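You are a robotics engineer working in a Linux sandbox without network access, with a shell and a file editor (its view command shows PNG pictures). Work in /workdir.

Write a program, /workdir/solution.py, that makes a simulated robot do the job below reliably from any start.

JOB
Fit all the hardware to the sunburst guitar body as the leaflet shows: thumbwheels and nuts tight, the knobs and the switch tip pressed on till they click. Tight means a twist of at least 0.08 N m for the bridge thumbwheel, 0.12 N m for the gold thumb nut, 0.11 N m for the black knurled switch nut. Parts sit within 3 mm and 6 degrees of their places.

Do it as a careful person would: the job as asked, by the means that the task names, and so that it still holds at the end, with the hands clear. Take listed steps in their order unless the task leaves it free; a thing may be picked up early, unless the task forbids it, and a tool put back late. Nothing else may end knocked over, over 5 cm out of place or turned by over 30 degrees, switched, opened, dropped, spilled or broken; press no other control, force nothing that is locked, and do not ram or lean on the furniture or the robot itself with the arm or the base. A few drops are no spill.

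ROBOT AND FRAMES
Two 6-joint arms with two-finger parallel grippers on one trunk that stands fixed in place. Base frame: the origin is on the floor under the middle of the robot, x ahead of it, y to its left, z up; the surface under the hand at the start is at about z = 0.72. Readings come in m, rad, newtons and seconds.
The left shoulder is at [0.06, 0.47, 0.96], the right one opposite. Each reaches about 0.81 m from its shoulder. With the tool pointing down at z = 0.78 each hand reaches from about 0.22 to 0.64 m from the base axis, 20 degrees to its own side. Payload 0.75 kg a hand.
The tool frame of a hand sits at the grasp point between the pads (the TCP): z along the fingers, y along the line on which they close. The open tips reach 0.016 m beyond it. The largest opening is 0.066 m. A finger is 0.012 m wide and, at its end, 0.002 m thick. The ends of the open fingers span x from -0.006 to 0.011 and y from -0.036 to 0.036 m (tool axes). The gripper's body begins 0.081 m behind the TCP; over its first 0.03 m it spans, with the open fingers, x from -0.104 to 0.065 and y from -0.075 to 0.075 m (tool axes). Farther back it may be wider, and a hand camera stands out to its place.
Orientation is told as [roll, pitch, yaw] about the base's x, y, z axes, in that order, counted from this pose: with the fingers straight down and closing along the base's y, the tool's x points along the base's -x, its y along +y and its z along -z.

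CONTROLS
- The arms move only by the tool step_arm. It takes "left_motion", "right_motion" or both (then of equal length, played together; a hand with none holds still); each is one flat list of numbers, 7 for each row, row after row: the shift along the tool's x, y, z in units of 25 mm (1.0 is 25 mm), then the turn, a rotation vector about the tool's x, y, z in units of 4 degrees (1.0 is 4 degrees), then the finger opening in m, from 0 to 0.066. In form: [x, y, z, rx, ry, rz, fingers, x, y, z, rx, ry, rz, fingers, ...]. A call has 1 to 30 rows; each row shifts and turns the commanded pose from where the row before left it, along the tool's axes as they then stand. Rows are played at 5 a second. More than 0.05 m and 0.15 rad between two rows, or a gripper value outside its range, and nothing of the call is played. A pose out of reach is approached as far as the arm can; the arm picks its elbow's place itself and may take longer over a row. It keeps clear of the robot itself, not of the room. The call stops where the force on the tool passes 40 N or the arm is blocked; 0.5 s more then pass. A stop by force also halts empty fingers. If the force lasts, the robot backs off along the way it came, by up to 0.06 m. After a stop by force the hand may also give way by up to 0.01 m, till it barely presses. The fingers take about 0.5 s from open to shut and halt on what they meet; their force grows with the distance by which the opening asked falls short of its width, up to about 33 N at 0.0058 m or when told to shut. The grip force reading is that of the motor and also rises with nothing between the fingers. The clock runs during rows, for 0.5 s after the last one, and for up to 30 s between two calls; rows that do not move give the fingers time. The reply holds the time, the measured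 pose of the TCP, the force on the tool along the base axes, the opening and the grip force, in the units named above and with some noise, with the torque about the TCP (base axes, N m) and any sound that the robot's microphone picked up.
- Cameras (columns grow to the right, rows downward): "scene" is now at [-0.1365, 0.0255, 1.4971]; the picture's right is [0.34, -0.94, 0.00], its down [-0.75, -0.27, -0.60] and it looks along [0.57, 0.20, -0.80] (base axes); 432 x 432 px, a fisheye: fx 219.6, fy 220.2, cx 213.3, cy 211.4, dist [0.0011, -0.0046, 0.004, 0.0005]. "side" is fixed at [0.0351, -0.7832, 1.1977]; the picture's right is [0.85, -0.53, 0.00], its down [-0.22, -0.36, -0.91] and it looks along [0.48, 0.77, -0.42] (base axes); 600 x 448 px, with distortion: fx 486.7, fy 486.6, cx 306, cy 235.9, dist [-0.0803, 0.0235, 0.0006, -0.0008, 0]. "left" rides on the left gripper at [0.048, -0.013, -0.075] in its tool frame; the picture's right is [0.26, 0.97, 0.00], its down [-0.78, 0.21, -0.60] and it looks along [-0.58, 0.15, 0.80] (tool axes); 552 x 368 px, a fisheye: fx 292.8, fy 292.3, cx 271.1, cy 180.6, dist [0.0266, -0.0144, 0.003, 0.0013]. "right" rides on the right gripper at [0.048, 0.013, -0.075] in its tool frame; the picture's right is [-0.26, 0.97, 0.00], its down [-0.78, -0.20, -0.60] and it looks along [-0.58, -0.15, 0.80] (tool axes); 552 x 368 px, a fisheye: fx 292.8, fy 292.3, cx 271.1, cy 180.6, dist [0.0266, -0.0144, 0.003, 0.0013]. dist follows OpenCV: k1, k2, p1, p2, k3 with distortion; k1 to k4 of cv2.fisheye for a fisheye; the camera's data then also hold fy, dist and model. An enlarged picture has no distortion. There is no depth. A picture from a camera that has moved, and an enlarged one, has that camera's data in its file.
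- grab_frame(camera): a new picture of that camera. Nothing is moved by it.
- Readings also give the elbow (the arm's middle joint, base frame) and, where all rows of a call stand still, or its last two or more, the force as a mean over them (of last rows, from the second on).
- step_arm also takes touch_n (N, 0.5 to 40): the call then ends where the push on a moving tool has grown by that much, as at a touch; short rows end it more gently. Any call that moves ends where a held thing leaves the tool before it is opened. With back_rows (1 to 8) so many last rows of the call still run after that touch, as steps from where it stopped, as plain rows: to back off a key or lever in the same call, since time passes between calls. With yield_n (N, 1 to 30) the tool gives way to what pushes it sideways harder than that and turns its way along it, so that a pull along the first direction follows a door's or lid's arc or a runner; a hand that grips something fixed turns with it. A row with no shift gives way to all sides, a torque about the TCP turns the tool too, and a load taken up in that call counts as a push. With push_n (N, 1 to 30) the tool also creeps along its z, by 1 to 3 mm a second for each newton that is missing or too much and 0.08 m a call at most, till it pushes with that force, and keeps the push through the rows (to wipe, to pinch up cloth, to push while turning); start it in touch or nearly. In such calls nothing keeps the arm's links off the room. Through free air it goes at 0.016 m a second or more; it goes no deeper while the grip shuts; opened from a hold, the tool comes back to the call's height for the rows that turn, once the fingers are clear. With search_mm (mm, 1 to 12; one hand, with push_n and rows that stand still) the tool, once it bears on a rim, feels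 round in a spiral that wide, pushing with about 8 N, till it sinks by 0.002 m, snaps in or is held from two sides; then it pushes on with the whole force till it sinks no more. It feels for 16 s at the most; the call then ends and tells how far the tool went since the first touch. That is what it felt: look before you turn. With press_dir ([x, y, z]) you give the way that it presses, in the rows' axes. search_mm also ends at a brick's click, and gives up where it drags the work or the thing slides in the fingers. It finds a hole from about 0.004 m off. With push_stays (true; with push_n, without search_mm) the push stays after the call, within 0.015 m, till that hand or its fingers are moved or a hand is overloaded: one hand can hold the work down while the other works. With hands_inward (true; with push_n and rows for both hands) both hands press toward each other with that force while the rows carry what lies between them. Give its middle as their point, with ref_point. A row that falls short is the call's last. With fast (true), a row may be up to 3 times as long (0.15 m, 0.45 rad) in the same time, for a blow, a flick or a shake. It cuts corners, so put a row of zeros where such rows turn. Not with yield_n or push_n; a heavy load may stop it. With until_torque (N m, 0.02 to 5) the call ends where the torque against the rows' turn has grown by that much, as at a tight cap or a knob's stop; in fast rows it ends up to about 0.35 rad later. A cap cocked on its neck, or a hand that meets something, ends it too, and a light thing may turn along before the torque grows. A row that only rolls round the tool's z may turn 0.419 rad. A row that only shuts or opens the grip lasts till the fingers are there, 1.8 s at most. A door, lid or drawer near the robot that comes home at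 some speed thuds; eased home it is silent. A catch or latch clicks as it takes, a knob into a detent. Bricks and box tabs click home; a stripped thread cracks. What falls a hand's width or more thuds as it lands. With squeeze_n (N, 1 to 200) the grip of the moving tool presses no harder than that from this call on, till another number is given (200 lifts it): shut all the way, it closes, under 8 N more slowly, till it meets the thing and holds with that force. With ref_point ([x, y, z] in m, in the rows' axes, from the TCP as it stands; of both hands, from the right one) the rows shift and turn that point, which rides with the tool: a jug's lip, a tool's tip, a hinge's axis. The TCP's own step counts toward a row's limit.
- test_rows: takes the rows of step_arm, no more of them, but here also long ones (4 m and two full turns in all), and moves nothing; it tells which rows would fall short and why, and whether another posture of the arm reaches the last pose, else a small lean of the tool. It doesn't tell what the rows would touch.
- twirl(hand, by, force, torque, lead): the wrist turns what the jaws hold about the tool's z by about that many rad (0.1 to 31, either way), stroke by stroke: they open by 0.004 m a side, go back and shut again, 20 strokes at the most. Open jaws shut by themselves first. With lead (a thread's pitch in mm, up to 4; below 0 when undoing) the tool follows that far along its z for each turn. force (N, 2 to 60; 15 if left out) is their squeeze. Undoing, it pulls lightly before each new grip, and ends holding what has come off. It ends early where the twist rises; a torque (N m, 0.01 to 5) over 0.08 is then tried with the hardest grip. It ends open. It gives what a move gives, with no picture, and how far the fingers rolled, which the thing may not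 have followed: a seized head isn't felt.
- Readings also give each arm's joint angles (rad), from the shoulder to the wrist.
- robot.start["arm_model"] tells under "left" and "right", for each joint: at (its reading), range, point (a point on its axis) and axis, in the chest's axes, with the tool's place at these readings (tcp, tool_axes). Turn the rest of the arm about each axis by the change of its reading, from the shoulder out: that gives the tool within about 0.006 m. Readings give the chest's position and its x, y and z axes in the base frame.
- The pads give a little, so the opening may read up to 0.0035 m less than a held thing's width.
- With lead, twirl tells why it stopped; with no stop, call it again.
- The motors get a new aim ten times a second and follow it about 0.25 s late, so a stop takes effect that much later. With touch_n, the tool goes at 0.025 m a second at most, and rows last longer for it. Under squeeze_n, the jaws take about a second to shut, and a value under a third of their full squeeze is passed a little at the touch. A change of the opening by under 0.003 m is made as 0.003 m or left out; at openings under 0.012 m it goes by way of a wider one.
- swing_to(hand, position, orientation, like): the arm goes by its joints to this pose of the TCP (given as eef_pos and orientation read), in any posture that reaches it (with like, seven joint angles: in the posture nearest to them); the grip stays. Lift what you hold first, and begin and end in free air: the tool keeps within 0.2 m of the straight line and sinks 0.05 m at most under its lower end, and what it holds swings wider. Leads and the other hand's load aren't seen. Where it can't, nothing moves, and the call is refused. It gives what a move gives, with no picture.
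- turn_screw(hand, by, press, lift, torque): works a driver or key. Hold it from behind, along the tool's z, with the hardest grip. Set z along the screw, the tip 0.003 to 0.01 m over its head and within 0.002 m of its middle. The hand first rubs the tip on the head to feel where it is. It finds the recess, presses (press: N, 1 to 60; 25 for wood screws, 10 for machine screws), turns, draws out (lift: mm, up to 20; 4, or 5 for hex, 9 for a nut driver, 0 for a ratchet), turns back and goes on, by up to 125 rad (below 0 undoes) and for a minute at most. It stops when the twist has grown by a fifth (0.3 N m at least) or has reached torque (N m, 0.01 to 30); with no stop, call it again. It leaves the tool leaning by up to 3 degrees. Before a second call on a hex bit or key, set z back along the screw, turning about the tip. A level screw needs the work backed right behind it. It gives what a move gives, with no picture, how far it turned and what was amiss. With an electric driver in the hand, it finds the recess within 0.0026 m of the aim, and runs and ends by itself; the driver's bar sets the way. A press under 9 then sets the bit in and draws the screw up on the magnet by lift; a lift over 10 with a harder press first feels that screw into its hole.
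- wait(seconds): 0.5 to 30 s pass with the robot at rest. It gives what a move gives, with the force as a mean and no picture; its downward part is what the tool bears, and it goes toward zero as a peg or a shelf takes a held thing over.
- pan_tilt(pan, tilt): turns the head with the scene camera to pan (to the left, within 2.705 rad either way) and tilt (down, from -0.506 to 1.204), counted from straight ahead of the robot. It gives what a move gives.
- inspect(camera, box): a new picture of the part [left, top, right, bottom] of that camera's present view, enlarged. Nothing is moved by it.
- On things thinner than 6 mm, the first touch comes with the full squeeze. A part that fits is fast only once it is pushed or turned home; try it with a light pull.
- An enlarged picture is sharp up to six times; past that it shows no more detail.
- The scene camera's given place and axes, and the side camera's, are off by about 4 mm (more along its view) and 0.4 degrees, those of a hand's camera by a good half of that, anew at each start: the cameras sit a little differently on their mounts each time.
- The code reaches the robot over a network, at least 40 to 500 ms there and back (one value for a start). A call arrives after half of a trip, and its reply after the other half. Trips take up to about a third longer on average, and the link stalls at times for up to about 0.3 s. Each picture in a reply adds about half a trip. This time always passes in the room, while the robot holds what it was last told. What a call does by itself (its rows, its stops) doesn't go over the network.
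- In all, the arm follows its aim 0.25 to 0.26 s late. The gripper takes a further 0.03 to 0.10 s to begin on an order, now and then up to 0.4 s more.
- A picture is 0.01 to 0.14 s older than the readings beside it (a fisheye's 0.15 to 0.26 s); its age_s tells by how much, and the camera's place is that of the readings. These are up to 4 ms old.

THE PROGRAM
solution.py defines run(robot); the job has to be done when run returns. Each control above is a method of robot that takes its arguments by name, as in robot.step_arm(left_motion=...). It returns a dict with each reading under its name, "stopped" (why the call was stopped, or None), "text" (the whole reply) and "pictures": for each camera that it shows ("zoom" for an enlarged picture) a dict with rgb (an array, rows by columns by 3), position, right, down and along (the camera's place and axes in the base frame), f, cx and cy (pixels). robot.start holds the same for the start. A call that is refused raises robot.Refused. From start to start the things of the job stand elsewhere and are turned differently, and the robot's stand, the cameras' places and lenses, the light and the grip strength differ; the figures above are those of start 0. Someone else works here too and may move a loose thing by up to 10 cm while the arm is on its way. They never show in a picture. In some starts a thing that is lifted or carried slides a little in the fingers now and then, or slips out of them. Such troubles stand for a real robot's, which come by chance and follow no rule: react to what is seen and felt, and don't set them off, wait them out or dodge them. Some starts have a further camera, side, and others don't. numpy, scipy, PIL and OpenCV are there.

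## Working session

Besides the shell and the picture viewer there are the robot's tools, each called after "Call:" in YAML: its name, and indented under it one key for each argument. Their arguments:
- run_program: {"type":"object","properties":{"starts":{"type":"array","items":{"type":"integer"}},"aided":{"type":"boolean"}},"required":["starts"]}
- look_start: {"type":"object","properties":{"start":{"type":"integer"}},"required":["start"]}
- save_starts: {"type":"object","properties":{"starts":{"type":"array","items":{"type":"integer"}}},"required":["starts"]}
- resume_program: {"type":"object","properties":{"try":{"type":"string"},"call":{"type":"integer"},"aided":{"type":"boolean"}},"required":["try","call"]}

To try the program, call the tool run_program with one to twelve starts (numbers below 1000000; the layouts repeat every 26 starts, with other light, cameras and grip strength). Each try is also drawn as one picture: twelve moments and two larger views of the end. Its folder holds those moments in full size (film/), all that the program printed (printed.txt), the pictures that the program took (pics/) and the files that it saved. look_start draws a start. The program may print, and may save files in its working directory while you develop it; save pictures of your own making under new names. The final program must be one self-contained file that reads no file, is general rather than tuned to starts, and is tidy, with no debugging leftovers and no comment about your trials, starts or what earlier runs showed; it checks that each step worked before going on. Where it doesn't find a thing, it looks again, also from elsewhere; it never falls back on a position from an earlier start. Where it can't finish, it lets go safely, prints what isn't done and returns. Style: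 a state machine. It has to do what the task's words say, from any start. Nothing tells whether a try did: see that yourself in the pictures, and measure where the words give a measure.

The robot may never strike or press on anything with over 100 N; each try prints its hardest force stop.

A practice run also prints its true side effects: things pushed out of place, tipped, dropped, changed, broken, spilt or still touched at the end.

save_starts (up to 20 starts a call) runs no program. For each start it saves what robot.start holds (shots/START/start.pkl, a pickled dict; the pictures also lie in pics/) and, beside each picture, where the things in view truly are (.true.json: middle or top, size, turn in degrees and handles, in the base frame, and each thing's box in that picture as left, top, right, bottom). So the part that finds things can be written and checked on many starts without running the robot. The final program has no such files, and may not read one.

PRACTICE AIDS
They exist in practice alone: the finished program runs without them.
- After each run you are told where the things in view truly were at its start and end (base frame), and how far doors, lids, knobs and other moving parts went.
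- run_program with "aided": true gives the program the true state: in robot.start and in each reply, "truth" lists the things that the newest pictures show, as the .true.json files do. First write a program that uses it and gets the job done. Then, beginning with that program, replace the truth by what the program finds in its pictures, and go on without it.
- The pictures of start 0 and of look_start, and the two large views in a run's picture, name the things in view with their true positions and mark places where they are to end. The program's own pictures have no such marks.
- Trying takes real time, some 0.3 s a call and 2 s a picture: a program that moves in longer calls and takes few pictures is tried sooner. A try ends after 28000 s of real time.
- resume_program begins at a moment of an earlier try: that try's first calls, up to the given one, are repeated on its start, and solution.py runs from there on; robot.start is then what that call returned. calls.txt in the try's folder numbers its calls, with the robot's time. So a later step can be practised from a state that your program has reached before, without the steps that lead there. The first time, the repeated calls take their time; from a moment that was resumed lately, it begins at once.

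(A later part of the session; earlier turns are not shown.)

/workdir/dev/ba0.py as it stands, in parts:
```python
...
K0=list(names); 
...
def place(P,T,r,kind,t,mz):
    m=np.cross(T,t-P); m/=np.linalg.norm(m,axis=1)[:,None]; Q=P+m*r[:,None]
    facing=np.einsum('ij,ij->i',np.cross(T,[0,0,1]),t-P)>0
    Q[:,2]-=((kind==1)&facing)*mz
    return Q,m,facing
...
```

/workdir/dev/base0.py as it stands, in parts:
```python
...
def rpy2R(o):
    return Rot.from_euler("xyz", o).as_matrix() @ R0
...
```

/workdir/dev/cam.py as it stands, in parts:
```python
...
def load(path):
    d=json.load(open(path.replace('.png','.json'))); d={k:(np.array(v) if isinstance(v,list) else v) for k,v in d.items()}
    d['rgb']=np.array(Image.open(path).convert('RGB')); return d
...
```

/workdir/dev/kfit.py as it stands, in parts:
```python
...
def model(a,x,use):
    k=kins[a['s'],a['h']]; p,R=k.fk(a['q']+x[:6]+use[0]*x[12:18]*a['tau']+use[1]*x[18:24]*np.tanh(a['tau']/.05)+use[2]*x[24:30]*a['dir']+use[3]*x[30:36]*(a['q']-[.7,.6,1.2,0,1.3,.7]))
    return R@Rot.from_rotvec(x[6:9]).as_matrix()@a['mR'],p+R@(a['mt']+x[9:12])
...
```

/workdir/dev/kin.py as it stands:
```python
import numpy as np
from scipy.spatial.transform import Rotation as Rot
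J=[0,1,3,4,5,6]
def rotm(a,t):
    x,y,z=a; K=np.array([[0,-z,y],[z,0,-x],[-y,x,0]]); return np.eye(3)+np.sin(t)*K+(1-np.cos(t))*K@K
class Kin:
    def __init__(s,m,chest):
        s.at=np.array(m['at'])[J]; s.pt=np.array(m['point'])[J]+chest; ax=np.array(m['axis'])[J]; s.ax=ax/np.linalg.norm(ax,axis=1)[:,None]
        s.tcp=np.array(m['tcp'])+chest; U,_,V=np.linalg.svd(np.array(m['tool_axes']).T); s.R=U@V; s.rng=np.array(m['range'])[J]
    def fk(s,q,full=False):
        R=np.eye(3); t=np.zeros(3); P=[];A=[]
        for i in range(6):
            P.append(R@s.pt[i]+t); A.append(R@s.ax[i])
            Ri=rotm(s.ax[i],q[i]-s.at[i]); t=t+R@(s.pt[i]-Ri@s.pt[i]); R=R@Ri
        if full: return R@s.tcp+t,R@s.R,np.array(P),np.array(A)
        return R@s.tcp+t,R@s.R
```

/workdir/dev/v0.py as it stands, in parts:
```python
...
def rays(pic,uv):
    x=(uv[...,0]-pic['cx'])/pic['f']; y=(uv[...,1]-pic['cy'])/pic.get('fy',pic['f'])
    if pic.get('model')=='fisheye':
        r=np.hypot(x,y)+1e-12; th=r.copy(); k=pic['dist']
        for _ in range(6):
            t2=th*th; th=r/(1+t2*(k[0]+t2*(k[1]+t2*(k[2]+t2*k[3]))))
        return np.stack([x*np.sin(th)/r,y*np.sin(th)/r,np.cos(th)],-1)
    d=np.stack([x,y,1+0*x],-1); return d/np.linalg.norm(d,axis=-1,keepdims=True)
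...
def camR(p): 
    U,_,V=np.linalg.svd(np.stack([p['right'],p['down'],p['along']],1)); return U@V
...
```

View /tmp/m1.png

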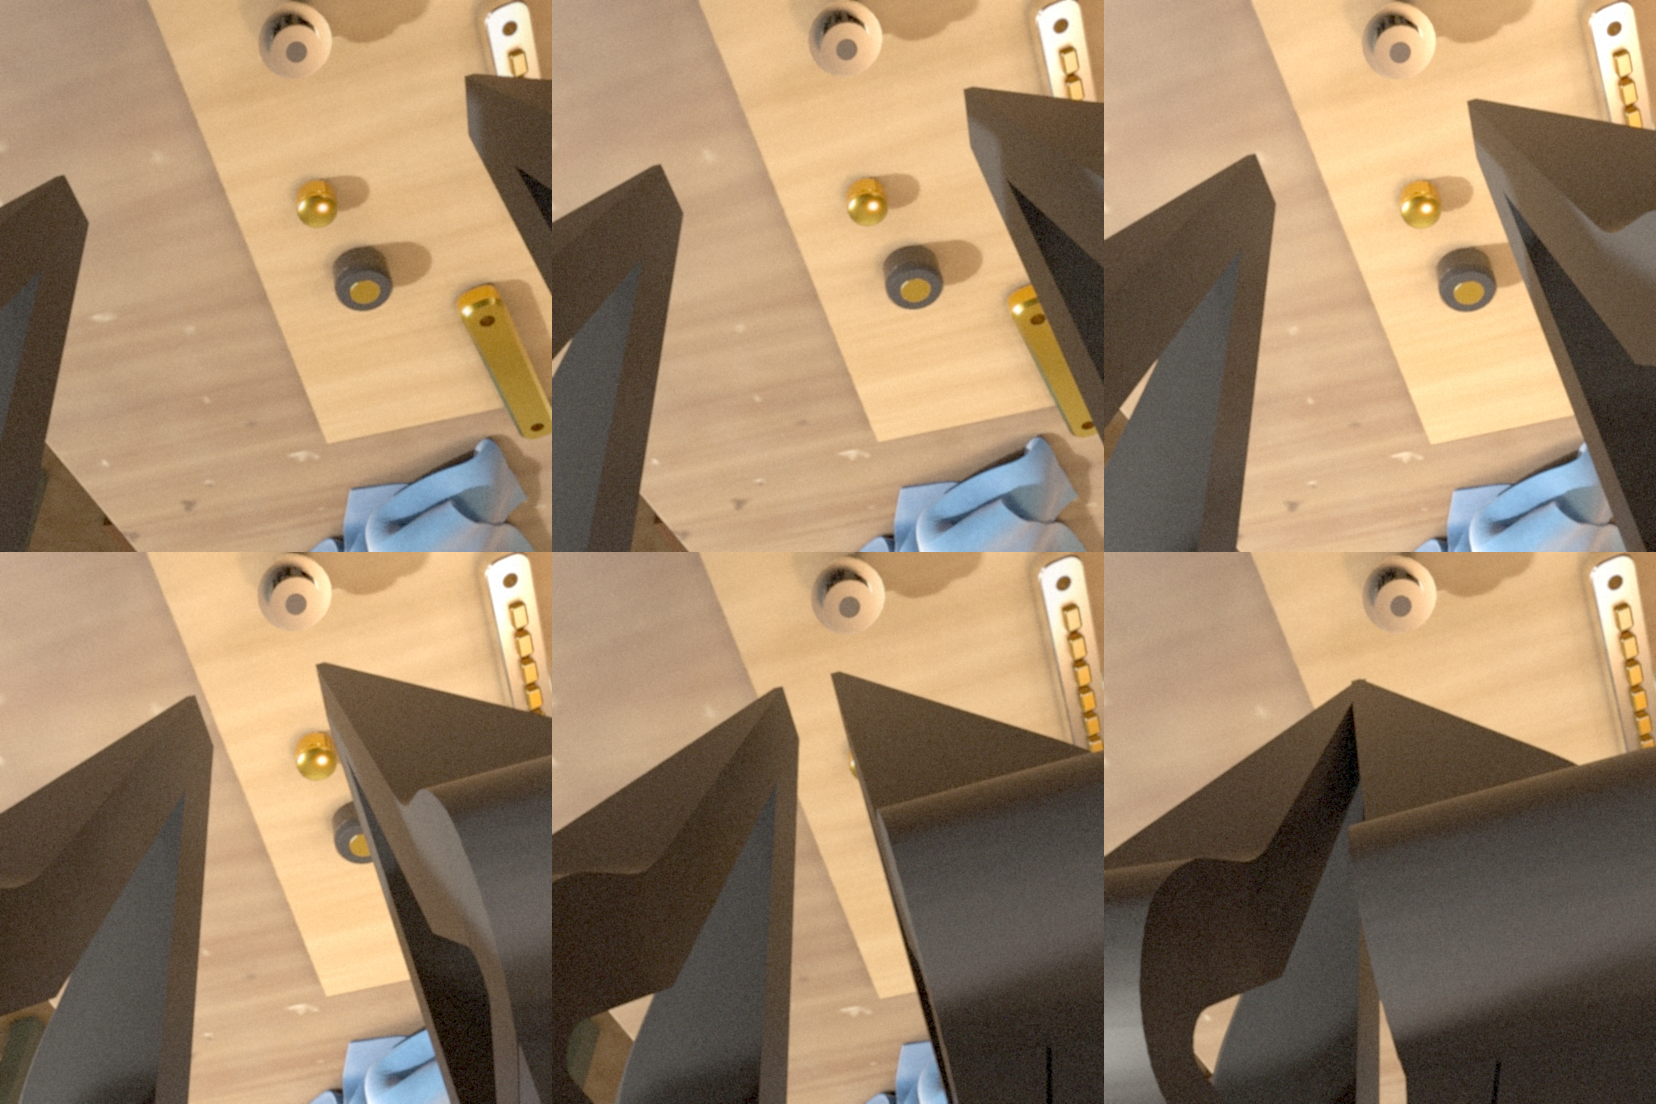

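View /tmp/m2.png

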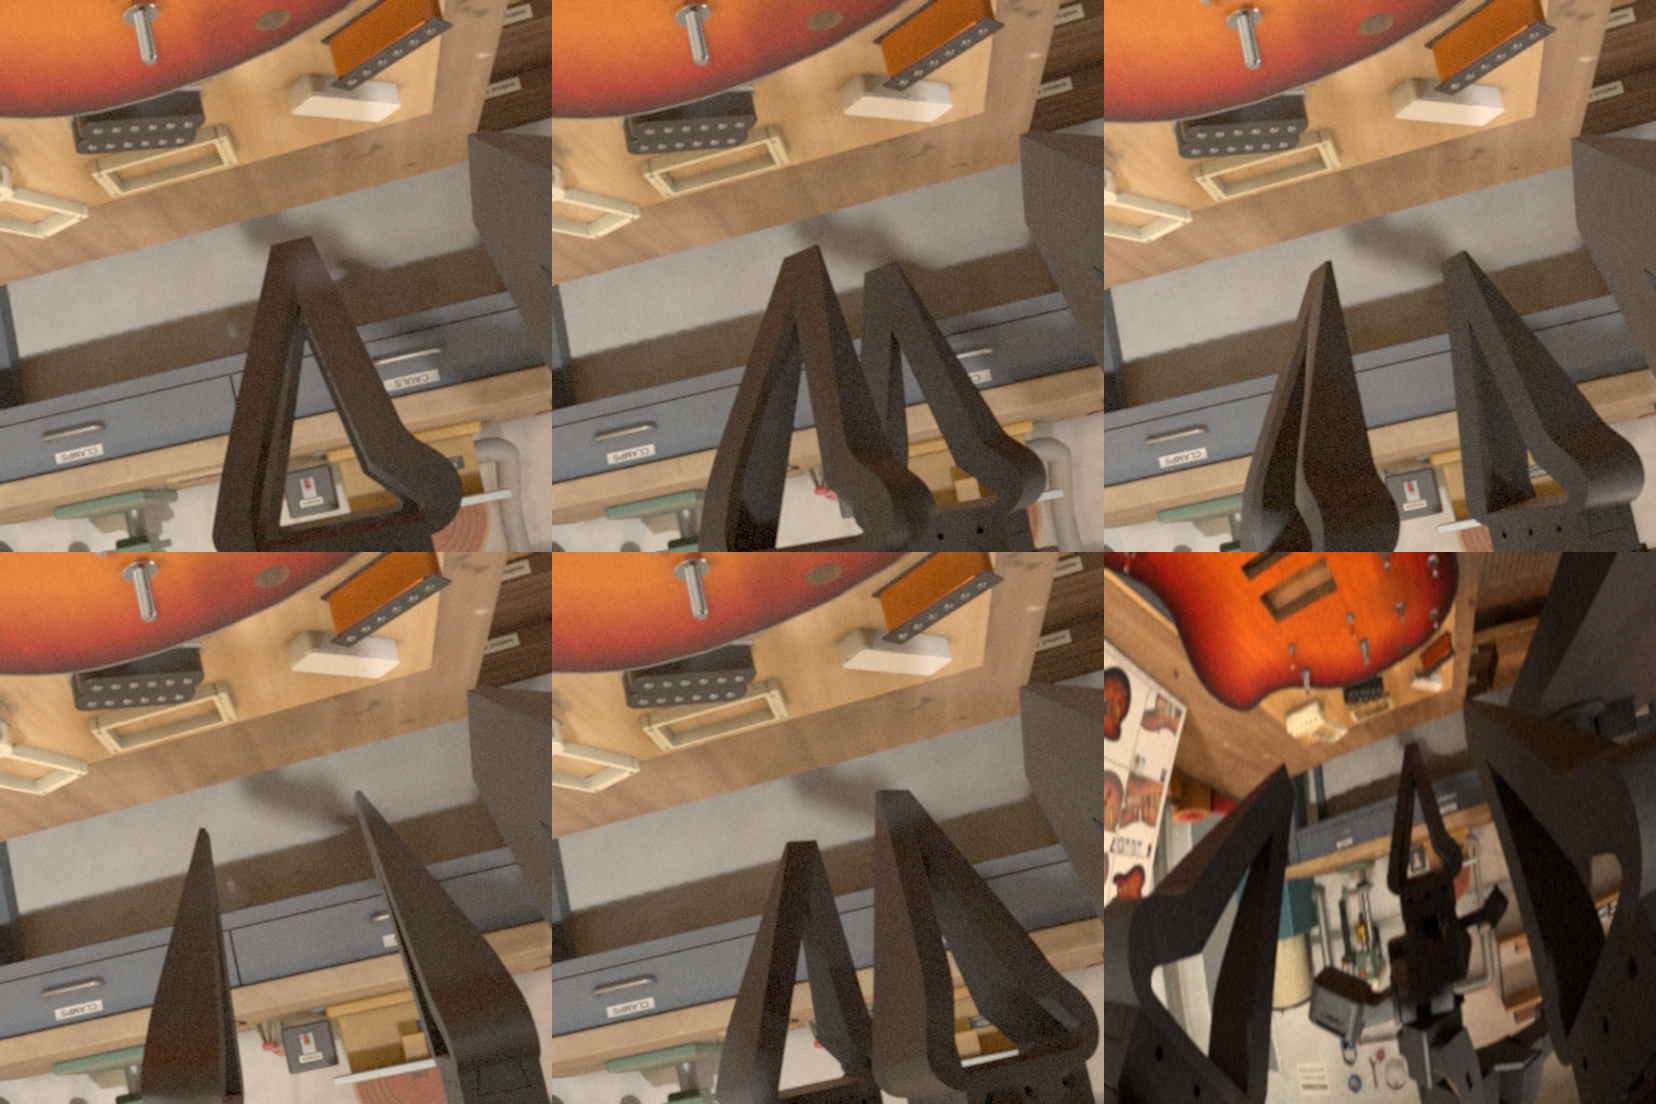

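```bash
cd /workdir; cat > /tmp/v.py <<'EOF'
import pickle,numpy as np,cv2,sys,json,glob
sys.path.insert(0,'dev')
from cam import *; from base0 import *; from v0 import rays,camR
np.set_printoptions(precision=4,suppress=True,linewidth=200)
d=pickle.load(open('runs/011_start0/data.pkl','rb')); L=d['log']
for i in (3,25,27):
    a,b=L[i-1]['pic'],L[i]['pic']; box=L[i]['box']; c=np.array([(box[0]+box[2])/2,(box[1]+box[3])/2])
    print(box,Rot.from_matrix(camR(a).T@camR(b)).as_rotvec(),rays(a,c),b['f'],b['cx'],b['cy'])
for run in ('005_start0','009_start0'):
  C=open(f'runs/{run}/calls.txt').read().split('\n')
  print([c[:90] for c in C if 'inspect' in c][:6])
  for f in sorted(glob.glob(f'runs/{run}/pics/*zoom.json'))[:6]:
    j=json.load(open(f)); print(f[-13:],j['along'],j['right'],j['f'],j['cx'],j['cy'])
# mounts
for s in (0,10):
  d=pickle.load(open(f'runs/011_start{s}/data.pkl','rb'))
  for h in ('left','right'):
    M=[]
    for l in d['log'][:24]:
        if l['hand']==h and not l['box']:
            R=rpy2R(l['r'][h+'_orientation']); M.append(np.r_[R.T@(l['pic']['position']-np.array(l['r'][h+'_eef_pos'])),Rot.from_matrix(R.T@camR(l['pic'])).as_rotvec()])
    print(s,h,np.mean(M,0),np.std(M,0),[l['r'][h+'_finger_gap'] for l in d['log'][:24] if l['hand']==h and l['box']])
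    p=d['start']['pictures'][h];R=rpy2R(d['start'][h+'_orientation']); print('   start',R.T@(p['position']-np.array(d['start'][h+'_eef_pos'])),Rot.from_matrix(R.T@camR(p)).as_rotvec())
# triangulate
d=pickle.load(open('runs/011_start0/data.pkl','rb')); Z=[l for l in d['log'][:24] if l['box'] and l['hand']=='right']
pts={'A+':(-1,[(65,175),(661-552,164),(1256-1104,154),(195,695-552),(782-552,686-552)]),'B+':(-1,[(88,222),(683-552,213),(1276-1104,203),(213,746-552),(799-552,738-552)]),
'A-':(1,[(465,76),(964-552,89),(1467-1104,101),(316,664-552),(831-552,674-552)]),'B-':(1,[(469,134),(970-552,146),(1477-1104,158)])}
for k,(sg,uv) in pts.items():
    A=np.zeros((3,3));b=np.zeros(3)
    for l,u in zip(Z,uv):
        R=rpy2R(l['r']['right_orientation']); o=R.T@(l['pic']['position']-np.array(l['r']['right_eef_pos']))-[0,sg*l['r']['right_finger_gap']/2,0]; v=R.T@camR(l['pic'])@rays(l['pic'],np.array(u,float)); Pm=np.eye(3)-np.outer(v,v); A+=Pm;b+=Pm@o
    print(k,np.linalg.solve(A,b)*1000)
EOF
python3 /tmp/v.py
```

```text
[160, 70, 390, 300] [ 0. -0.  0.] [0.0133 0.0151 0.9998] 630.7 265.5 264.1
[219, 63, 379, 223] [0.     0.0001 0.    ] [ 0.0948 -0.128   0.9872] 925.5 175.3 410.8
[219, 63, 379, 223] [0. 0. 0.] [ 0.0948 -0.128   0.9872] 925.5 175.3 410.8
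['3 3.0 s inspect', '4 3.3 s inspect', '5 3.6 s inspect', '6 3.9 s inspect', '7 4.2 s inspect', '8 4.5 s inspect']
003_zoom.json [0.7935, -0.1501, -0.5898] [0.243, 0.9667, 0.0809] 1678.7 581.1 279.2
004_zoom.json [0.7935, -0.1501, -0.5898] [0.243, 0.9667, 0.0808] 1640.8 -100.7 339.6
005_zoom.json [0.7935, -0.1502, -0.5899] [0.243, 0.9667, 0.0807] 1566.0 659.5 -98.9
006_zoom.json [0.7934, -0.1502, -0.5899] [0.243, 0.9667, 0.0807] 1649.6 342.8 -76.1
007_zoom.json [0.7934, -0.1503, -0.5899] [0.2431, 0.9667, 0.0806] 1627.8 14.3 -46.7
008_zoom.json [0.7934, -0.1503, -0.59] [0.2431, 0.9667, 0.0805] 1469.1 -294.3 41.1
['5 10.2 s inspect', '8 12.2 s inspect', '11 14.2 s inspect', '14 16.1 s inspect', '17 18.1 s inspect', '18 18.4 s inspect']
006_zoom.json [0.5758, -0.3217, -0.7516] [-0.4877, -0.873, 0.0] 1021.3 247.1 237.8
009_zoom.json [0.6405, -0.1574, -0.7516] [-0.2387, -0.9711, 0.0] 1019.8 232.3 183.3
012_zoom.json [0.6579, 0.0467, -0.7516] [0.0709, -0.9975, 0.0] 1018.4 212.2 173.5
015_zoom.json [0.6156, 0.237, -0.7516] [0.3592, -0.9332, 0.0] 1022.7 197.4 202.9
018_zoom.json [0.5403, 0.3783, -0.7516] [0.5735, -0.8192, 0.0] 1015.6 187.7 271.8
019_zoom.json [0.4834, 0.7672, -0.4217] [0.8461, -0.5331, 0.0] 1174.9 48.7 -14.8
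0 left [ 0.0473 -0.0122 -0.0751 -0.5452 -0.4191  1.2634] [0.0002 0.0001 0.0002 0.0006 0.0007 0.0008] [0.066, 0.05, 0.035, 0.02, 0.008, 0.0]
   start [ 0.0472 -0.0122 -0.0754] [-0.5444 -0.4189  1.2638]
0 right [ 0.0475  0.0124 -0.0746 -0.4498 -0.5831  1.7586] [0.0001 0.0002 0.0001 0.0007 0.001  0.0004] [0.066, 0.05, 0.035, 0.02, 0.008, 0.0]
   start [ 0.0472  0.0124 -0.0744] [-0.4503 -0.5832  1.7589]
10 left [ 0.0478 -0.0133 -0.0752 -0.5424 -0.4186  1.2647] [0.0001 0.0001 0.0002 0.0006 0.0007 0.0005] [0.066, 0.05, 0.035, 0.02, 0.008, 0.0]
   start [ 0.0478 -0.0132 -0.0749] [-0.5426 -0.4184  1.2654]
10 right [ 0.0481  0.0127 -0.0747 -0.4476 -0.5823  1.7596] [0.0001 0.0001 0.0001 0.0007 0.0003 0.0007] [0.066, 0.05, 0.035, 0.02, 0.008, 0.0]
   start [ 0.0483  0.0124 -0.0748] [-0.4474 -0.5819  1.7595]
A+ [ 5.9418 -0.5978 20.3871]
B+ [-3.6249 -0.4623 19.7551]
A- [ 7.1343 -0.1823 17.8451]
B- [-1.8926 -0.529  16.1893]
```

```bash
cd /workdir; cat dev/lag.py | head -40; cat > /tmp/v.py <<'EOF'
import pickle,numpy as np,sys
sys.path.insert(0,'dev')
from kin import *; from base0 import *
np.set_printoptions(precision=4,suppress=True,linewidth=200)
for s in (0,10):
  d=pickle.load(open(f'runs/011_start{s}/data.pkl','rb')); st=d['start']
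  for h in ('left','right'):
    k=Kin(st['arm_model'][h],np.array(st['chest position'])); p,R,P,A=k.fk(np.zeros(6),True)
    if s==0: print(p,R,P,A,k.rng,sep='\n')
    E=[]
    for l in d['log']:
        q=np.array(l['r'][h+'_joint angles'])[J]; p,R=k.fk(q); E.append(np.r_[(p-l['r'][h+'_eef_pos'])*1000,Rot.from_matrix(R@rpy2R(l['r'][h+'_orientation']).T).as_rotvec()*1000])
    print(np.mean(E,0),np.std(E,0))
print(st.keys()); print(st['text'][:1500])
EOF
python3 /tmp/v.py
```

```text
import pickle,sys
from kin import *
from base0 import rpy2R
np.set_printoptions(precision=1,suppress=True,linewidth=200,sign=' ',floatmode='fixed')
def jerr(k,l,h):
    r=l['r']; q=np.array(r[h+'_joint angles'])[J]; p,R,P,A=k.fk(q,True); Jm=np.vstack([np.cross(A,p-P).T,A.T])
    e=np.r_[l['cmd'][0]-r[h+'_eef_pos'],Rot.from_matrix(l['cmd'][1]@rpy2R(r[h+'_orientation']).T).as_rotvec()]
    return q,np.linalg.solve(Jm,e),e
d=pickle.load(open('../runs/010_start0/data.pkl','rb')); k=Kin(d['start']['arm_model']['left'],np.array([0,0,.96])); q0=None
for l in d['log']:
    q,dq,e=jerr(k,l,'left'); q0=q if q0 is None else q0
    print(l['tag'],'%.1f'%l['r']['clock'],'dq',np.round((q-q0)*1000).astype(int),'lag',np.round(dq*1000).astype(int),'err',-e[:3]*1000,np.array(l['r']['left_contact_force'])); q0=q
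for s in (0,1,2,10):
  d=pickle.load(open(f'../runs/008_start{s}/data.pkl','rb'))
  for h in ('left','right'):
    k=Kin(d['start']['arm_model'][h],np.array([0,0,.96])); X=[jerr(k,l,h) for l in d['log'] if l['hand']==h]
    q=np.array([x[0] for x in X]); L=np.array([x[1] for x in X])[1:]*1000; D=np.diff(q,axis=0)
    print(s,h,' | '.join('%5.1f(%.1f) %5.1f(%.1f)'%(np.median(L[D[:,j]>0,j]),np.std(L[D[:,j]>0,j]),np.median(L[D[:,j]<0,j]),np.std(L[D[:,j]<0,j])) for j in range(6)))
[0.1194 0.4699 1.7596]
[[ 1.      0.0008 -0.0008]
 [-0.0008  1.      0.    ]
 [ 0.0008 -0.      1.    ]]
[[0.06   0.4699 0.9119]
 [0.06   0.4699 0.9599]
 [0.1195 0.4699 1.2599]
 [0.1195 0.4699 1.4599]
 [0.1195 0.4699 1.5599]
 [0.1195 0.4699 1.6646]]
[[ 0.      0.     -1.    ]
 [ 0.      1.      0.    ]
 [ 0.      1.      0.    ]
 [ 0.0001  0.     -1.    ]
 [ 0.      1.     -0.    ]
 [-0.      0.     -1.    ]]
[[-3.0543  3.0543]
 [-1.8151  1.2217]
 [ 0.0349  3.1067]
 [-3.0543  3.0543]
 [-1.8326  2.1991]
 [-3.0543  3.0543]]
[ 0.0278 -0.113  -0.1079 -0.3117  0.4768  0.159 ] [0.1856 0.1735 0.1968 0.3833 0.9232 0.9524]
[ 0.1194 -0.4701  1.7595]
[[ 1.     -0.0007 -0.0008]
 [ 0.0007  1.     -0.0001]
 [ 0.0008  0.0001  1.    ]]
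[[ 0.06   -0.4701  0.9118]
 [ 0.06   -0.4701  0.9599]
 [ 0.1196 -0.4702  1.2598]
 [ 0.1195 -0.4701  1.4599]
 [ 0.1195 -0.4701  1.5598]
 [ 0.1195 -0.4701  1.6645]]
[[ 0.      0.      1.    ]
 [ 0.0001  1.      0.    ]
 [ 0.0001  1.     -0.    ]
 [ 0.0001  0.      1.    ]
 [-0.      1.      0.0001]
 [ 0.     -0.0001  1.    ]]
[[-3.0543  3.0543]
 [-1.8151  1.2217]
 [ 0.0349  3.1067]
 [-3.0543  3.0543]
 [-1.8326  2.1991]
 [-3.0543  3.0543]]
[ 0.1146 -0.1937 -0.1611 -0.2055 -0.078   0.0103] [0.2646 0.2179 0.2101 0.6282 0.8981 0.8246]
[ 0.3469  0.0937  0.087   0.1494 -0.8061  0.109 ] [0.2469 0.2267 0.2518 0.7888 0.9155 1.0927]
[ 0.1549 -0.0732 -0.1183  0.316  -0.2018 -0.2643] [0.2555 0.229  0.274  0.8175 0.8662 0.9123]
dict_keys(['stopped', 'text', 'clock', 'left_eef_pos', 'left_orientation', 'left_contact_force', 'left_moment', 'left_finger_gap', 'left_grip_force', 'left_joint angles', 'left_elbow', 'right_eef_pos', 'right_orientation', 'right_contact_force', 'right_moment', 'right_finger_gap', 'right_grip_force', 'right_joint angles', 'right_elbow', 'chest position', 'chest axes', 'head pan, tilt', 'pictures', 'arm_model'])
clock: 0.0
left_eef_pos: [0.3647, 0.2024, 1.0316]
left_orientation: [0.009, 0.012, -0.002]
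left_contact_force: [-0.4, -1.1, -0.2]
left_moment: [0.02, 0.0, 0.01]
left_finger_gap: 0.066
left_grip_force: 0.0
left_joint angles: [0.721, 0.168, 0.0, 1.452, 0.002, 1.538, 0.717]
left_elbow: [0.1421, 0.3979, 1.2459]
right_eef_pos: [0.3408, -0.0904, 1.0177]
right_orientation: [-0.014, 0.01, 0.004]
right_contact_force: [-0.2, 0.9, -0.4]
right_moment: [0.02, 0.01, 0.01]
right_finger_gap: 0.066
right_grip_force: 0.0
right_joint angles: [0.934, 0.415, 0.0, 1.133, 0.0, 1.611, 0.929]
right_elbow: [0.164, -0.3291, 1.2101]
chest position: [0.0002, -0.0, 0.9599]
chest axes: [[1.0, -0.0002, 0.0], [0.0002, 1.0, 0.0], [0.0, 0.0, 1.0]]
head pan, tilt: [-0.127, 0.675]
```

```bash
cd /workdir; cat > src/a_head.py <<'EOF'
"""Fits the hardware to the sunburst guitar body, in the order of the leaflet."""
import math

import cv2
import numpy as np

cv2.setNumThreads(1)
MM = 0.001
DEG = math.pi / 180
UP = np.array([0.0, 0.0, 1.0])
EOF
cat > src/b_geometry.py <<'EOF'


# ---------------------------------------------------------------- geometry

def unit(v):
    return v / (np.linalg.norm(v, axis=-1, keepdims=True) + 1e-12)


def dot(a, b):
    return (a * b).sum(-1)


def wrap(angle, period=2 * math.pi):
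    return (angle + period / 2) % period - period / 2


def rot(vector):
    return cv2.Rodrigues(np.array(vector, float))[0]


def rot_y(angle):
    c, s = math.cos(angle), math.sin(angle)
    return np.array([[c, 0, s], [0, 1, 0], [-s, 0, c]])


def rot_z(angle):
    c, s = math.cos(angle), math.sin(angle)
    return np.array([[c, -s, 0], [s, c, 0], [0, 0, 1]])


def rotvec(R):
    v = np.array([R[2, 1] - R[1, 2], R[0, 2] - R[2, 0], R[1, 0] - R[0, 1]]) / 2
    s, c = math.sqrt(v @ v), (R[0, 0] + R[1, 1] + R[2, 2] - 1) / 2
    if c < -0.9:
        return cv2.Rodrigues(np.ascontiguousarray(R[:3, :3]))[0].ravel()
    return v * math.atan2(s, c) / s if s > 1e-12 else v


def pose(R=None, p=None):
    T = np.eye(4)
    if R is not None:
        T[:3, :3] = R
    if p is not None:
        T[:3, 3] = p
    return T


def shift(x=0.0, y=0.0, z=0.0):
    return pose(p=(x, y, z))


def inv(T):
    return pose(T[:3, :3].T, -T[:3, 3] @ T[:3, :3])


def carry(T, points):
    return points @ T[:3, :3].T + T[:3, 3]


def nudge(x):
    """The pose for a shift and a rotation vector."""
    return pose(rot(x[3:]), x[:3])


def apart(a, b):
    """Shift and rotation vector from pose a to pose b, in the frame they are given in."""
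    return np.r_[b[:3, 3] - a[:3, 3], rotvec(b[:3, :3] @ a[:3, :3].T)]


def between(a, b, share):
    d = apart(a, b) * share
    return pose(rot(d[3:]) @ a[:3, :3], a[:3, 3] + d[:3])


def heading(T):
    return math.atan2(T[1, 0] - T[0, 1], T[0, 0] + T[1, 1])


def lean(T):
    return math.acos(min(1.0, max(-1.0, T[2, 2])))


def spread(shifts, turns):
    """A covariance from the standard deviations of three shifts (mm) and three turns (degrees)."""
    return np.diag(np.r_[np.ones(3) * shifts * MM, np.ones(3) * turns * DEG] ** 2)


class Chain:
    """Closed-form kinematics of one arm: waist, shoulder, elbow and a three-axis wrist."""

    def __init__(self, model, chest):
        joints = [0, 1, 3, 4, 5, 6]
        points = np.array(model["point"])[joints] + chest
        self.shoulder = points[1]
        self.upper = np.linalg.norm(points[2] - points[1])
        self.fore = np.linalg.norm(points[4] - points[2])
        self.hand = np.linalg.norm(np.array(model["tcp"]) + chest - points[4])
        self.kink = math.atan2(0.05955, 0.3)
        self.range = np.array(model["range"])[joints]

    def forward(self, q):
        waist, a, b = rot_z(q[0]), q[1] + self.kink, q[1] + q[2]
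        wrist = waist @ (self.upper * math.sin(a) + self.fore * math.sin(b), 0,
                         self.upper * math.cos(a) + self.fore * math.cos(b))
        R = waist @ rot_y(b) @ rot_z(q[3]) @ rot_y(q[4]) @ rot_z(q[5])
        return pose(R, self.shoulder + wrist + self.hand * R[:, 2])

    def stretch(self, T):
        """Distance from the shoulder to the wrist for a pose of the tool."""
        return np.linalg.norm(T[:3, 3] - self.hand * T[:3, 2] - self.shoulder)

    def inverse(self, T):
        """Joint angles for a pose of the tool; beyond its reach the arm is stretched."""
        x, y, z = T[:3, 3] - self.hand * T[:3, 2] - self.shoulder
        out, waist = math.hypot(x, y), math.atan2(y, x)
        cosine = (out * out + z * z - self.upper ** 2 - self.fore ** 2) / (2 * self.upper * self.fore)
        bend = math.acos(min(0.9999, max(-1.0, cosine)))
        a = math.atan2(out, z) - math.atan2(self.fore * math.sin(bend), self.upper + self.fore * math.cos(bend))
        M = (rot_z(waist) @ rot_y(a + bend)).T @ T[:3, :3]
        return np.array([waist, a - self.kink, bend + self.kink, math.atan2(M[1, 2], M[0, 2]),
                         lean(M), math.atan2(M[2, 1], -M[2, 0])])

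    def jacobian(self, q):
        here = self.forward(q)
        return np.array([apart(here, self.forward(q + e)) for e in np.eye(6) * 1e-5]).T / 1e-5
EOF
cat > src/c_shape.py <<'EOF'


# ---------------------------------------------------------------- shapes

def box_core(half_x, half_y, at=(0, 0)):
    half = np.maximum((half_x, half_y), 0.001)
    return np.array([(1, -1), (1, 1), (-1, 1), (-1, -1)]) * half + at


def polygon_core(radius, sides, at=(0, 0), turn=0.0):
    a = turn + np.arange(sides) * 2 * math.pi / sides
    return np.c_[np.cos(a), np.sin(a)] * radius + at


def side_normals(core):
    side = unit(np.roll(core, -1, 0) - core)
    return np.c_[side[:, 1], -side[:, 0]]


def outline(core, corner, step):
    """Points, outward normals and lengths along a convex polygon that is grown by a radius."""
    normals, rows = side_normals(core), []
    for before, normal, a, b in zip(np.roll(normals, 1, 0), normals, core, np.roll(core, -1, 0)):
        first = math.atan2(before[1], before[0])
        sweep = wrap(math.atan2(normal[1], normal[0]) - first)
        if corner > 0.6:
            count = max(round(corner * sweep / step), round(sweep / 0.4), 1)
            for angle in first + (np.arange(count) + 0.5) / count * sweep:
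                n = np.array([math.cos(angle), math.sin(angle)])
                rows.append(np.r_[a + corner * n, n, corner * sweep / count])
        length = np.linalg.norm(b - a)
        count = round(length / step)
        rows += [np.r_[a + (b - a) * (i + 0.5) / count + corner * normal, normal, length / count]
                 for i in range(count)]
    return np.array(rows)


class Shape:
    """A rigid thing: the edges that pictures show, convex solids, and coloured patches.

    It is described in mm and kept in m. An edge sample holds its point, tangent, the normals of the
    faces on both sides, the radius that rounds it, its length, and the colour step across it if known.
    """

    def __init__(self, step=1.0):
        self.step = step
        self.edges = np.zeros((0, 17))
        self.patches = np.zeros((0, 8))
        self.solids = []

    def add_edges(self, points, tangents, a, b, radius, length, contrast):
        rows = np.zeros((len(points), 17))
        rows[:, 0:3], rows[:, 3:6], rows[:, 6:9], rows[:, 9:12] = points * MM, tangents, a, b
        rows[:, 12], rows[:, 13], rows[:, 14:] = radius * MM, length * MM, contrast
        self.edges = np.vstack([self.edges, rows])

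    def line(self, start, end, a, b, radius=0.0, contrast=0.0):
        start, end = np.array(start, float), np.array(end, float)
        length = np.linalg.norm(end - start)
        count = max(1, round(length / self.step))
        points = start + (end - start) * (np.arange(count)[:, None] + 0.5) / count
        self.add_edges(points, unit(end - start), unit(np.array(a, float)), unit(np.array(b, float)),
                       radius, length / count, contrast)

    def rim(self, path, z, facing=1, radius=0.0, flat=False, contrast=0.0):
        """A level edge along an outline: of an upper (1) or lower (-1) face, or drawn flat on it."""
        out = np.c_[path[:, 2:4], np.zeros(len(path))]
        points = np.c_[path[:, :2], np.full(len(path), z - facing * radius)] - radius * out
        self.add_edges(points, np.cross(out, UP), facing * UP, facing * UP if flat else out,
                       radius, path[:, 4], contrast)

    def mark(self, core, corner, z, contrast=0.0, facing=1):
        self.rim(outline(core, corner, self.step), z, facing, flat=True, contrast=contrast)

    def circle(self, radius, z, at=(0, 0), contrast=0.0, facing=1):
        self.mark(box_core(0, 0, at), radius, z, contrast, facing)

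    def solid(self, core, corner, low, high):
        normals = side_normals(core)
        if corner > 1:
            normals = np.vstack([normals, unit(normals + np.roll(normals, 1, 0))])
        if corner > 4:
            normals = polygon_core(1, 16)
        reach = (core @ normals.T).max(0) + corner
        planes = np.vstack([np.c_[normals, np.zeros(len(normals)), reach], (0, 0, 1, high), (0, 0, -1, -low)])
        self.solids.append(planes * (1, 1, 1, MM))

    def paint(self, points, normals, area, colour):
        rows = np.zeros((len(points), 8))
        rows[:, :3], rows[:, 3:6], rows[:, 6], rows[:, 7] = points * MM, normals, area * MM ** 2, colour
        self.patches = np.vstack([self.patches, rows])

    def paint_level(self, core, corner, z, colour, hole=None, facing=1):
        """Patches on a level face, without those in a hole given as core and corner."""
        pitch = 1.6 * self.step
        low, high = core.min(0) - corner, core.max(0) + corner
        count = np.maximum(np.round((high - low) / pitch), 1)
        cell = (high - low) / count
        grid = low + (np.indices(count.astype(int)).reshape(2, -1).T + 0.5) * cell
        keep = self.covers(core, corner, grid)
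        if hole:
            keep &= ~self.covers(*hole, grid)
        self.paint(np.c_[grid[keep], np.full(keep.sum(), z)], facing * UP, cell.prod(), colour)

    @staticmethod
    def covers(core, corner, points):
        normals = np.vstack([side_normals(core), polygon_core(1, 16)])
        return (points @ normals.T < (core @ normals.T).max(0) + corner).all(1)

    def prism(self, core, corner, low, high, colour=None, top=0.0, foot=0.0, hole=None, lid=True):
        """An upright prism; top and foot are the radii of its rims, or None where these don't show."""
        path = outline(core, corner, self.step)
        for z, facing, radius in ((high, 1, top), (low, -1, foot)):
            if radius is not None:
                self.rim(path, z, facing, radius)
        normals = np.c_[side_normals(core), np.zeros(len(core))]
        for point, a, b in zip(core, np.roll(normals, 1, 0), normals):
            if high - (top or 0) - low - (foot or 0) > 1:
                self.line((*point, low + (foot or 0)), (*point, high - (top or 0)), a, b, corner)
        self.solid(core, corner - 0.3 * (top or 0), low, high - 0.15 * (top or 0))
        if colour is not None:
            path = outline(core, corner, 1.6 * self.step)
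            count = max(1, round((high - low) / (1.6 * self.step)))
            for z in low + (np.arange(count) + 0.5) / count * (high - low):
                self.paint(np.c_[path[:, :2], np.full(len(path), z)], np.c_[path[:, 2:4], 0 * path[:, 0]],
                           path[:, 4] * (high - low) / count, colour)
            if lid:
                self.paint_level(core, corner, high, colour, hole)

    def cylinder(self, radius, low, high, colour=None, at=(0, 0), **options):
        self.prism(box_core(0, 0, at), radius, low, high, colour, **options)

    def block(self, half_x, half_y, corner, low, high, colour=None, at=(0, 0), **options):
        self.prism(box_core(half_x - corner, half_y - corner, at), corner, low, high, colour, **options)


class Solids:
    """Convex solids gathered in one frame, to test points and lines of sight against."""

    def __init__(self):
        self.planes, self.starts = np.zeros((0, 4)), []

    def add(self, solids, T, margin=0.0):
        for planes in solids:
            normals = planes[:, :3] @ T[:3, :3].T
            self.starts.append(len(self.planes))
            self.planes = np.vstack([self.planes, np.c_[normals, planes[:, 3] + normals @ T[:3, 3] + margin]])
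        return self

    def joined(self, other):
        both = Solids()
        both.planes = np.vstack([self.planes, other.planes])
        both.starts = self.starts + [start + len(self.planes) for start in other.starts]
        return both

    def distance(self, points):
        """A lower bound of each point's distance from the solids, negative inside them."""
        if not self.starts:
            return np.ones(len(points))
        return np.maximum.reduceat(points @ self.planes[:, :3].T - self.planes[:, 3], self.starts, 1).min(1)

    def hide(self, points):
        """Which points are hidden from the origin."""
        if not self.starts or not len(points):
            return np.zeros(len(points), bool)
        planes = self.planes.astype(np.float32)
        along = points.astype(np.float32) @ planes[:, :3].T
        cut = planes[:, 3] / np.where(along == 0, 1e-12, along)
        enter = np.maximum.reduceat(np.where(along < 0, cut, 0), self.starts, 1)
        leave = np.minimum.reduceat(np.where(along >= 0, cut, 1), self.starts, 1)
        return (enter < np.minimum(leave, 1 - 0.3 * MM / np.linalg.norm(points, axis=1)[:, None])).any(1)
EOF
cat > src/e_vision.py <<'EOF'


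# ---------------------------------------------------------------- vision

def features(rgb):
    """Redness, yellowness and brightness, scaled so that steps in each count about alike."""
    total = rgb.sum(-1) + 30
    return np.stack([3 * (rgb[..., 0] - rgb[..., 1]) / total, 6 * (rgb[..., 1] - rgb[..., 2]) / total,
                     0.35 * np.log(total / 400)], -1)


def sample(image, uv, border=cv2.BORDER_CONSTANT):
    grid = np.ascontiguousarray(uv.reshape(len(uv), -1, 2), np.float32)
    values = cv2.remap(image, grid, None, cv2.INTER_LINEAR, borderMode=border)
    return values.reshape(uv.shape[:-1] + image.shape[2:])


class View:
    """A picture with its lens, and the camera's pose as the robot reads it."""

    def __init__(self, picture, camera, balance=1.0):
        self.camera = camera
        self.rgb = picture["rgb"]
        self.smooth = cv2.GaussianBlur(self.rgb.astype(np.float32) * np.float32(balance), (0, 0), 0.8)
        self.size = np.array(self.rgb.shape[1::-1])
        self.focus = np.array([picture["f"], picture.get("fy", picture["f"])], np.float32)
        self.centre = np.array([picture["cx"], picture["cy"]], np.float32)
        self.fisheye = [float(k) for k in picture["dist"]] if picture.get("model") == "fisheye" else None
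        u, _, v = np.linalg.svd(np.array([picture["right"], picture["down"], picture["along"]]).T)
        self.read = pose(u @ v, picture["position"])
        self.joints, self.gap = None, 0.0
        self.maps = {}

    def bend(self, angle):
        k, square = self.fisheye, angle * angle
        return 1 + square * (k[0] + square * (k[1] + square * (k[2] + square * k[3])))

    def project(self, points):
        if self.fisheye:
            off = np.hypot(points[..., 0], points[..., 1]) + 1e-9
            angle = np.arctan2(off, points[..., 2])
            scale = angle * self.bend(np.minimum(angle, 1.5)) / off
        else:
            scale = 1 / np.maximum(points[..., 2], 1e-4)
        return points[..., :2] * scale[..., None] * self.focus + self.centre

    def rays(self, uv):
        xy = (uv - self.centre) / self.focus
        if not self.fisheye:
            return unit(np.concatenate([xy, np.ones(xy.shape[:-1] + (1,))], -1))
        angle = off = np.linalg.norm(xy, axis=-1, keepdims=True) + 1e-9
        for _ in range(5):
            angle = off / self.bend(angle)
        return np.concatenate([xy * np.sin(angle) / off, np.cos(angle)], -1)

    def inside(self, uv, margin=3):
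        return ((uv > margin) & (uv < self.size - 1 - margin)).all(-1)

    def pixel_map(self, kind, level):
        """Halved level times: the direction of edges as a doubled angle, or the likeness to a colour."""
        if (kind, level) not in self.maps:
            if level and kind != "features":
                found = cv2.pyrDown(self.pixel_map(kind, level - 1))
            elif kind == "features":
                found = features(self.smooth)
            elif kind == "edges":
                f = cv2.GaussianBlur(self.pixel_map("features", 0), (0, 0), 1.0)
                gx, gy = cv2.Sobel(f, -1, 1, 0, scale=0.5), cv2.Sobel(f, -1, 0, 1, scale=0.5)
                xx, xy, yy = dot(gx, gx), dot(gx, gy), dot(gy, gy)
                found = np.stack([xx - yy, 2 * xy], -1) / (xx + yy + 0.13 ** 2)[..., None]
            else:
                found = colour_likeness(self.pixel_map("features", 0), kind)
            self.maps[kind, level] = found.astype(np.float32)
        return self.maps[kind, level]

    def look_up(self, kind, level, uv):
        return sample(self.pixel_map(kind, level), uv / 2 ** level)


class Sight:
    """A shape in a view. place(x) is its pose in the camera's frame for the state x."""

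    def __init__(self, view, shape, place, screens=None, slack=0.08 * MM):
        self.view, self.shape, self.place, self.slack = view, shape, place, slack
        self.screens = screens or Solids()
        self.match = self.length = 0.0

    def motion(self, x, active):
        """How the shape moves in the camera's frame with each entry of the state."""
        back, D = inv(self.place(x)), np.zeros((6, len(x)))
        for i in active:
            moved = self.place(x + 1e-6 * (np.arange(len(x)) == i)) @ back
            D[:, i] = np.r_[moved[:3, 3], rotvec(moved)] / 1e-6
        return D

    def shown(self, T, points, margin):
        keep = np.flatnonzero(self.view.inside(self.view.project(points), margin))
        return keep[~Solids().add(self.shape.solids, T, -0.15 * MM).joined(self.screens).hide(points[keep])]

    def edges(self, T, margin=3):
        """Visible edge samples: points, pixels, normals and lengths in the picture, colour steps."""
        edges, R = self.shape.edges, T[:3, :3]
        points = carry(T, edges[:, :3])
        tangent, a, b = (edges[:, i:i + 3] @ R.T for i in (3, 6, 9))
        ray, radius = unit(points), edges[:, 12]
        face_a, face_b = dot(a, ray), dot(b, ray)
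        across = np.cross(ray, tangent)
        length = edges[:, 13] * np.linalg.norm(across, axis=1)
        across = unit(across)
        out = across * np.sign(dot(across, a + b))[:, None]
        crease = (face_a < -0.1) & (face_b < -0.1) & (radius < 0.7 * MM)
        out[crease] = unit(a + b)[crease]
        bulge = 1 + 0.5 * radius ** 2 / dot(points, points)
        points = points + out * (radius * bulge)[:, None]
        keep = np.flatnonzero(crease | (face_a * face_b < 0))
        keep = keep[self.shown(T, points[keep], margin)]
        points, across = points[keep], across[keep]
        uv = self.view.project(points)
        along = (self.view.project(points + 1e-5 * np.cross(across, ray[keep])) - uv) / 1e-5
        normal = unit(np.c_[along[:, 1], -along[:, 0]])
        return points, uv, normal, length[keep] * np.linalg.norm(along, axis=1), edges[keep, 14:]

    def patches(self, T, margin=3):
        """Visible patches: points, areas in square pixels, colours."""
        patches = self.shape.patches
        points = carry(T, patches[:, :3])
        facing = -dot(patches[:, 3:6] @ T[:3, :3].T, unit(points))
        keep = np.flatnonzero(facing > 0.05)
        keep = keep[self.shown(T, points[keep], margin)]
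        area = patches[:, 6] * facing * self.view.focus[0] ** 2 / dot(points, points)
        return points[keep], area[keep], patches[keep, 7].astype(int)

    def measure(self, x, reach):
        """Finds the colour steps within reach of each edge sample, along its normal."""
        points, uv, normal, length, contrast = self.edges(self.place(x))
        self.length, self.match = length.sum(), 0.0
        if len(points) < 4:
            return False
        here = dot(uv, normal)
        slope = np.stack([dot(self.view.project(points + e), normal) - here for e in np.eye(3) * 1e-6], 1) / 1e-6
        self.rows, self.pivot = np.hstack([slope, np.cross(points, slope)]), points.mean(0)
        self.noise = np.hypot(0.5, self.slack * np.linalg.norm(slope, axis=1))
        self.share, self.lengths = np.minimum(length / 5, 1), length
        steps = np.arange(-reach - 3, reach + 3.1, 0.75)
        sideways = np.c_[-normal[:, 1], normal[:, 0]] * np.clip(length / 3, 0.7, 2.5)[:, None]
        line = uv[:, None] + steps[:, None] * normal[:, None]
        profile = sum(sample(self.view.smooth, line + k * sideways[:, None], cv2.BORDER_REPLICATE)
                      for k in (-1, 0, 1)) / 3
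        f = features(profile)
        change = f[:, 4:] - f[:, :-4]
        strength = np.where(contrast.any(1)[:, None], dot(change, unit(contrast)[:, None]),
                            np.linalg.norm(change, axis=-1))
        peak = np.zeros_like(strength)
        peak[:, 2:-2] = np.where((strength[:, 2:-2] >= strength[:, 1:-3]) & (strength[:, 2:-2] > strength[:, 3:-1]),
                                 strength[:, 2:-2], 0)
        best = np.argsort(-peak, axis=1)[:, :4]
        index = np.arange(len(points))[:, None]
        found = np.maximum(peak[index, best] - 0.03, 0)
        self.strength = found ** 2 / (found ** 2 + 0.08 ** 2)
        middle = np.clip(best, 2, peak.shape[1] - 3) + 2
        window = middle[..., None] + np.arange(-2, 3)
        jump = profile[index, middle + 2] - profile[index, middle - 2]
        rise = dot(profile[index[..., None], window + 1] - profile[index[..., None], window - 1], jump[:, :, None])
        rise = np.maximum(rise - 0.4 * rise.max(-1, keepdims=True), 0) + 1e-9
        self.offsets = dot(rise, steps[window]) / rise.sum(-1)
        self.drawn = uv, normal  #D
        return True

    def evidence(self, twist, width):
        """Information and pull on the shape's twist, from the steps near where the edges are expected."""
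        miss = self.offsets - (self.rows @ twist)[:, None]
        sigma = np.hypot(width, self.noise)
        weight = self.strength * np.exp(-0.5 * (miss / sigma[:, None]) ** 2)
        total = weight.sum(1)
        target = dot(weight, self.offsets) / (total + 1e-9)
        weighted = self.rows.T * (self.share * total / (total + 0.25) / (self.noise ** 2 + 0.25 * width ** 2))
        self.hits = (self.strength * np.exp(-0.5 * (miss / (1.3 * self.noise[:, None])) ** 2)).max(1)
        self.match = self.hits @ self.lengths / self.length
        about = np.eye(6)
        about[:3, 3:] = np.cross(np.eye(3), self.pivot)
        floor = about @ spread(0.5 * self.slack / MM, 0.02) @ about.T
        information = weighted @ self.rows
        damp = np.linalg.inv(np.eye(6) + information @ floor)
        return damp @ information, damp @ weighted @ target


def refine(sights, mean, cov, start=None, reaches=(7, 4)):
    """Updates a Gaussian state so that the sights' edges lie on the steps in their pictures."""
    x, identity = (mean if start is None else start).copy(), np.eye(len(mean))
    motions = [sight.motion(x, np.flatnonzero(np.diag(cov))) for sight in sights]
    gain = identity
    for reach in reaches:
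        seen = [(sight, D) for sight, D in zip(sights, motions) if sight.measure(x, reach)]
        step = np.zeros(len(x))
        for width in reach * np.array([0.5, 0.35, 0.22, 0.12, 0.06]):
            information, pull = 0 * identity, np.zeros(len(x))
            for sight, D in seen:
                H, g = sight.evidence(D @ step, width)
                information, pull = information + D.T @ H @ D, pull + D.T @ g
            gain = np.linalg.inv(identity + cov @ information)
            step = gain @ (cov @ pull + mean - x)
        x += step
    cov = gain @ cov
    return x, (cov + cov.T) / 2


def twisted(points, twists):
    """The points under each of many twists about the origin."""
    angle = np.linalg.norm(twists[:, 3:], axis=1)[:, None, None] + 1e-9
    K = np.cross(np.eye(3), twists[:, None, 3:]) / angle
    R = np.eye(3) + np.sin(angle) * K + (1 - np.cos(angle)) * K @ K
    return points.astype(np.float32) @ R.transpose(0, 2, 1).astype(np.float32) + twists[:, None, :3].astype(np.float32)


def search(sight, mean, cov, colour=1.0, tries=250):
    """Searches a Gaussian state, coarse to fine, for the place where a shape's edges and colours fit."""
    view, T = sight.view, sight.place(mean)
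    points, uv, normal, length, _ = sight.edges(T, margin=-40)
    if len(points) < 4:
        return mean
    thin = slice(None, None, 1 + len(points) // 220)
    points, normal, length = points[thin], normal[thin], length[thin]
    doubled = np.c_[normal[:, 0] ** 2 - normal[:, 1] ** 2, 2 * normal.prod(1)] * (length / length.sum())[:, None]
    spots, area, colours = sight.patches(T, margin=-40)
    thin = slice(None, None, 1 + len(spots) // 200)
    spots, area, colours = spots[thin], area[thin] / (area[thin].sum() + 1e-9), colours[thin]
    pivot, D = points.mean(0), sight.motion(mean, np.flatnonzero(np.diag(cov)))
    D[:3] += np.cross(D[3:].T, pivot).T
    values, vectors = np.linalg.eigh(D @ cov @ D.T)
    live = values > 1e-11
    basis, back = vectors[:, live] * np.sqrt(values[live]), vectors[:, live] / np.sqrt(values[live])
    cloud = np.vstack([points, spots]) - pivot
    random = np.random.default_rng(1)
    centre, root = np.zeros(live.sum()), np.eye(live.sum())
    for turn in range(9):
        draws = centre + random.standard_normal((tries * (3 if turn == 0 else 1), len(centre))) @ root.T
        draws[0] = centre
        moved = twisted(cloud, draws @ basis.T) + pivot.astype(np.float32)
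        uv = view.project(moved)
        scatter = np.median(np.linalg.norm(uv[1:40, ::5] - uv[0, ::5], axis=-1))
        level = int(np.clip(math.log2(max(scatter, 1e-3) / 4), 0, 3))
        score = dot(view.look_up("edges", level, uv[:, :len(points)]), doubled).sum(1) * 1.5 ** level
        for kind in np.unique(colours) if colour else ():
            these = np.flatnonzero(colours == kind)
            score += colour * view.look_up(kind, level, uv[:, len(points) + these]) @ area[these]
        score -= 0.004 * dot(draws, draws)
        elite = draws[np.argsort(-score)[:tries // 10]]
        centre = elite[:6].mean(0)
        root = np.linalg.cholesky(0.8 * (elite - centre).T @ (elite - centre) / len(elite) + 0.2 * root @ root.T)
        if scatter < 2.5:
            break
    return mean + cov @ D.T @ back @ centre
EOF
python3 - <<'EOF'
import sys; sys.path.insert(0,'/workdir/dev')
import pickle,numpy as np
from ba0 import *
allp,models,th=pickle.load(open('/tmp/allp2.pkl','rb')); print({k:round(v*1000,2) for k,v in zip(K0,th)})
EOF
```

```text
{'bx0': np.float64(-84.74), 'bx1': np.float64(261.17), 'by0': np.float64(-169.97), 'by1': np.float64(721.26), 'mx0': np.float64(-75.1), 'mx1': np.float64(251.71), 'my0': np.float64(42.76), 'my1': np.float64(508.31), 'mz': np.float64(1.84), 'top': np.float64(44.32), 'cx': np.float64(88.35), 'yaw': np.float64(-0.43), 'a0': np.float64(308.44), 'a1': np.float64(346.12), 'aw': np.float64(34.91), 'b0': np.float64(274.08), 'b1': np.float64(289.19), 'bw': np.float64(32.42), 'c0': np.float64(217.18), 'c1': np.float64(254.89), 'cw': np.float64(34.81), 'd0': np.float64(146.69), 'd1': np.float64(205.83), 'dw': np.float64(24.75), 'jx': np.float64(-87.19), 'jy': np.float64(465.71), 'jr': np.float64(6.97), 're': np.float64(4.44)}
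```

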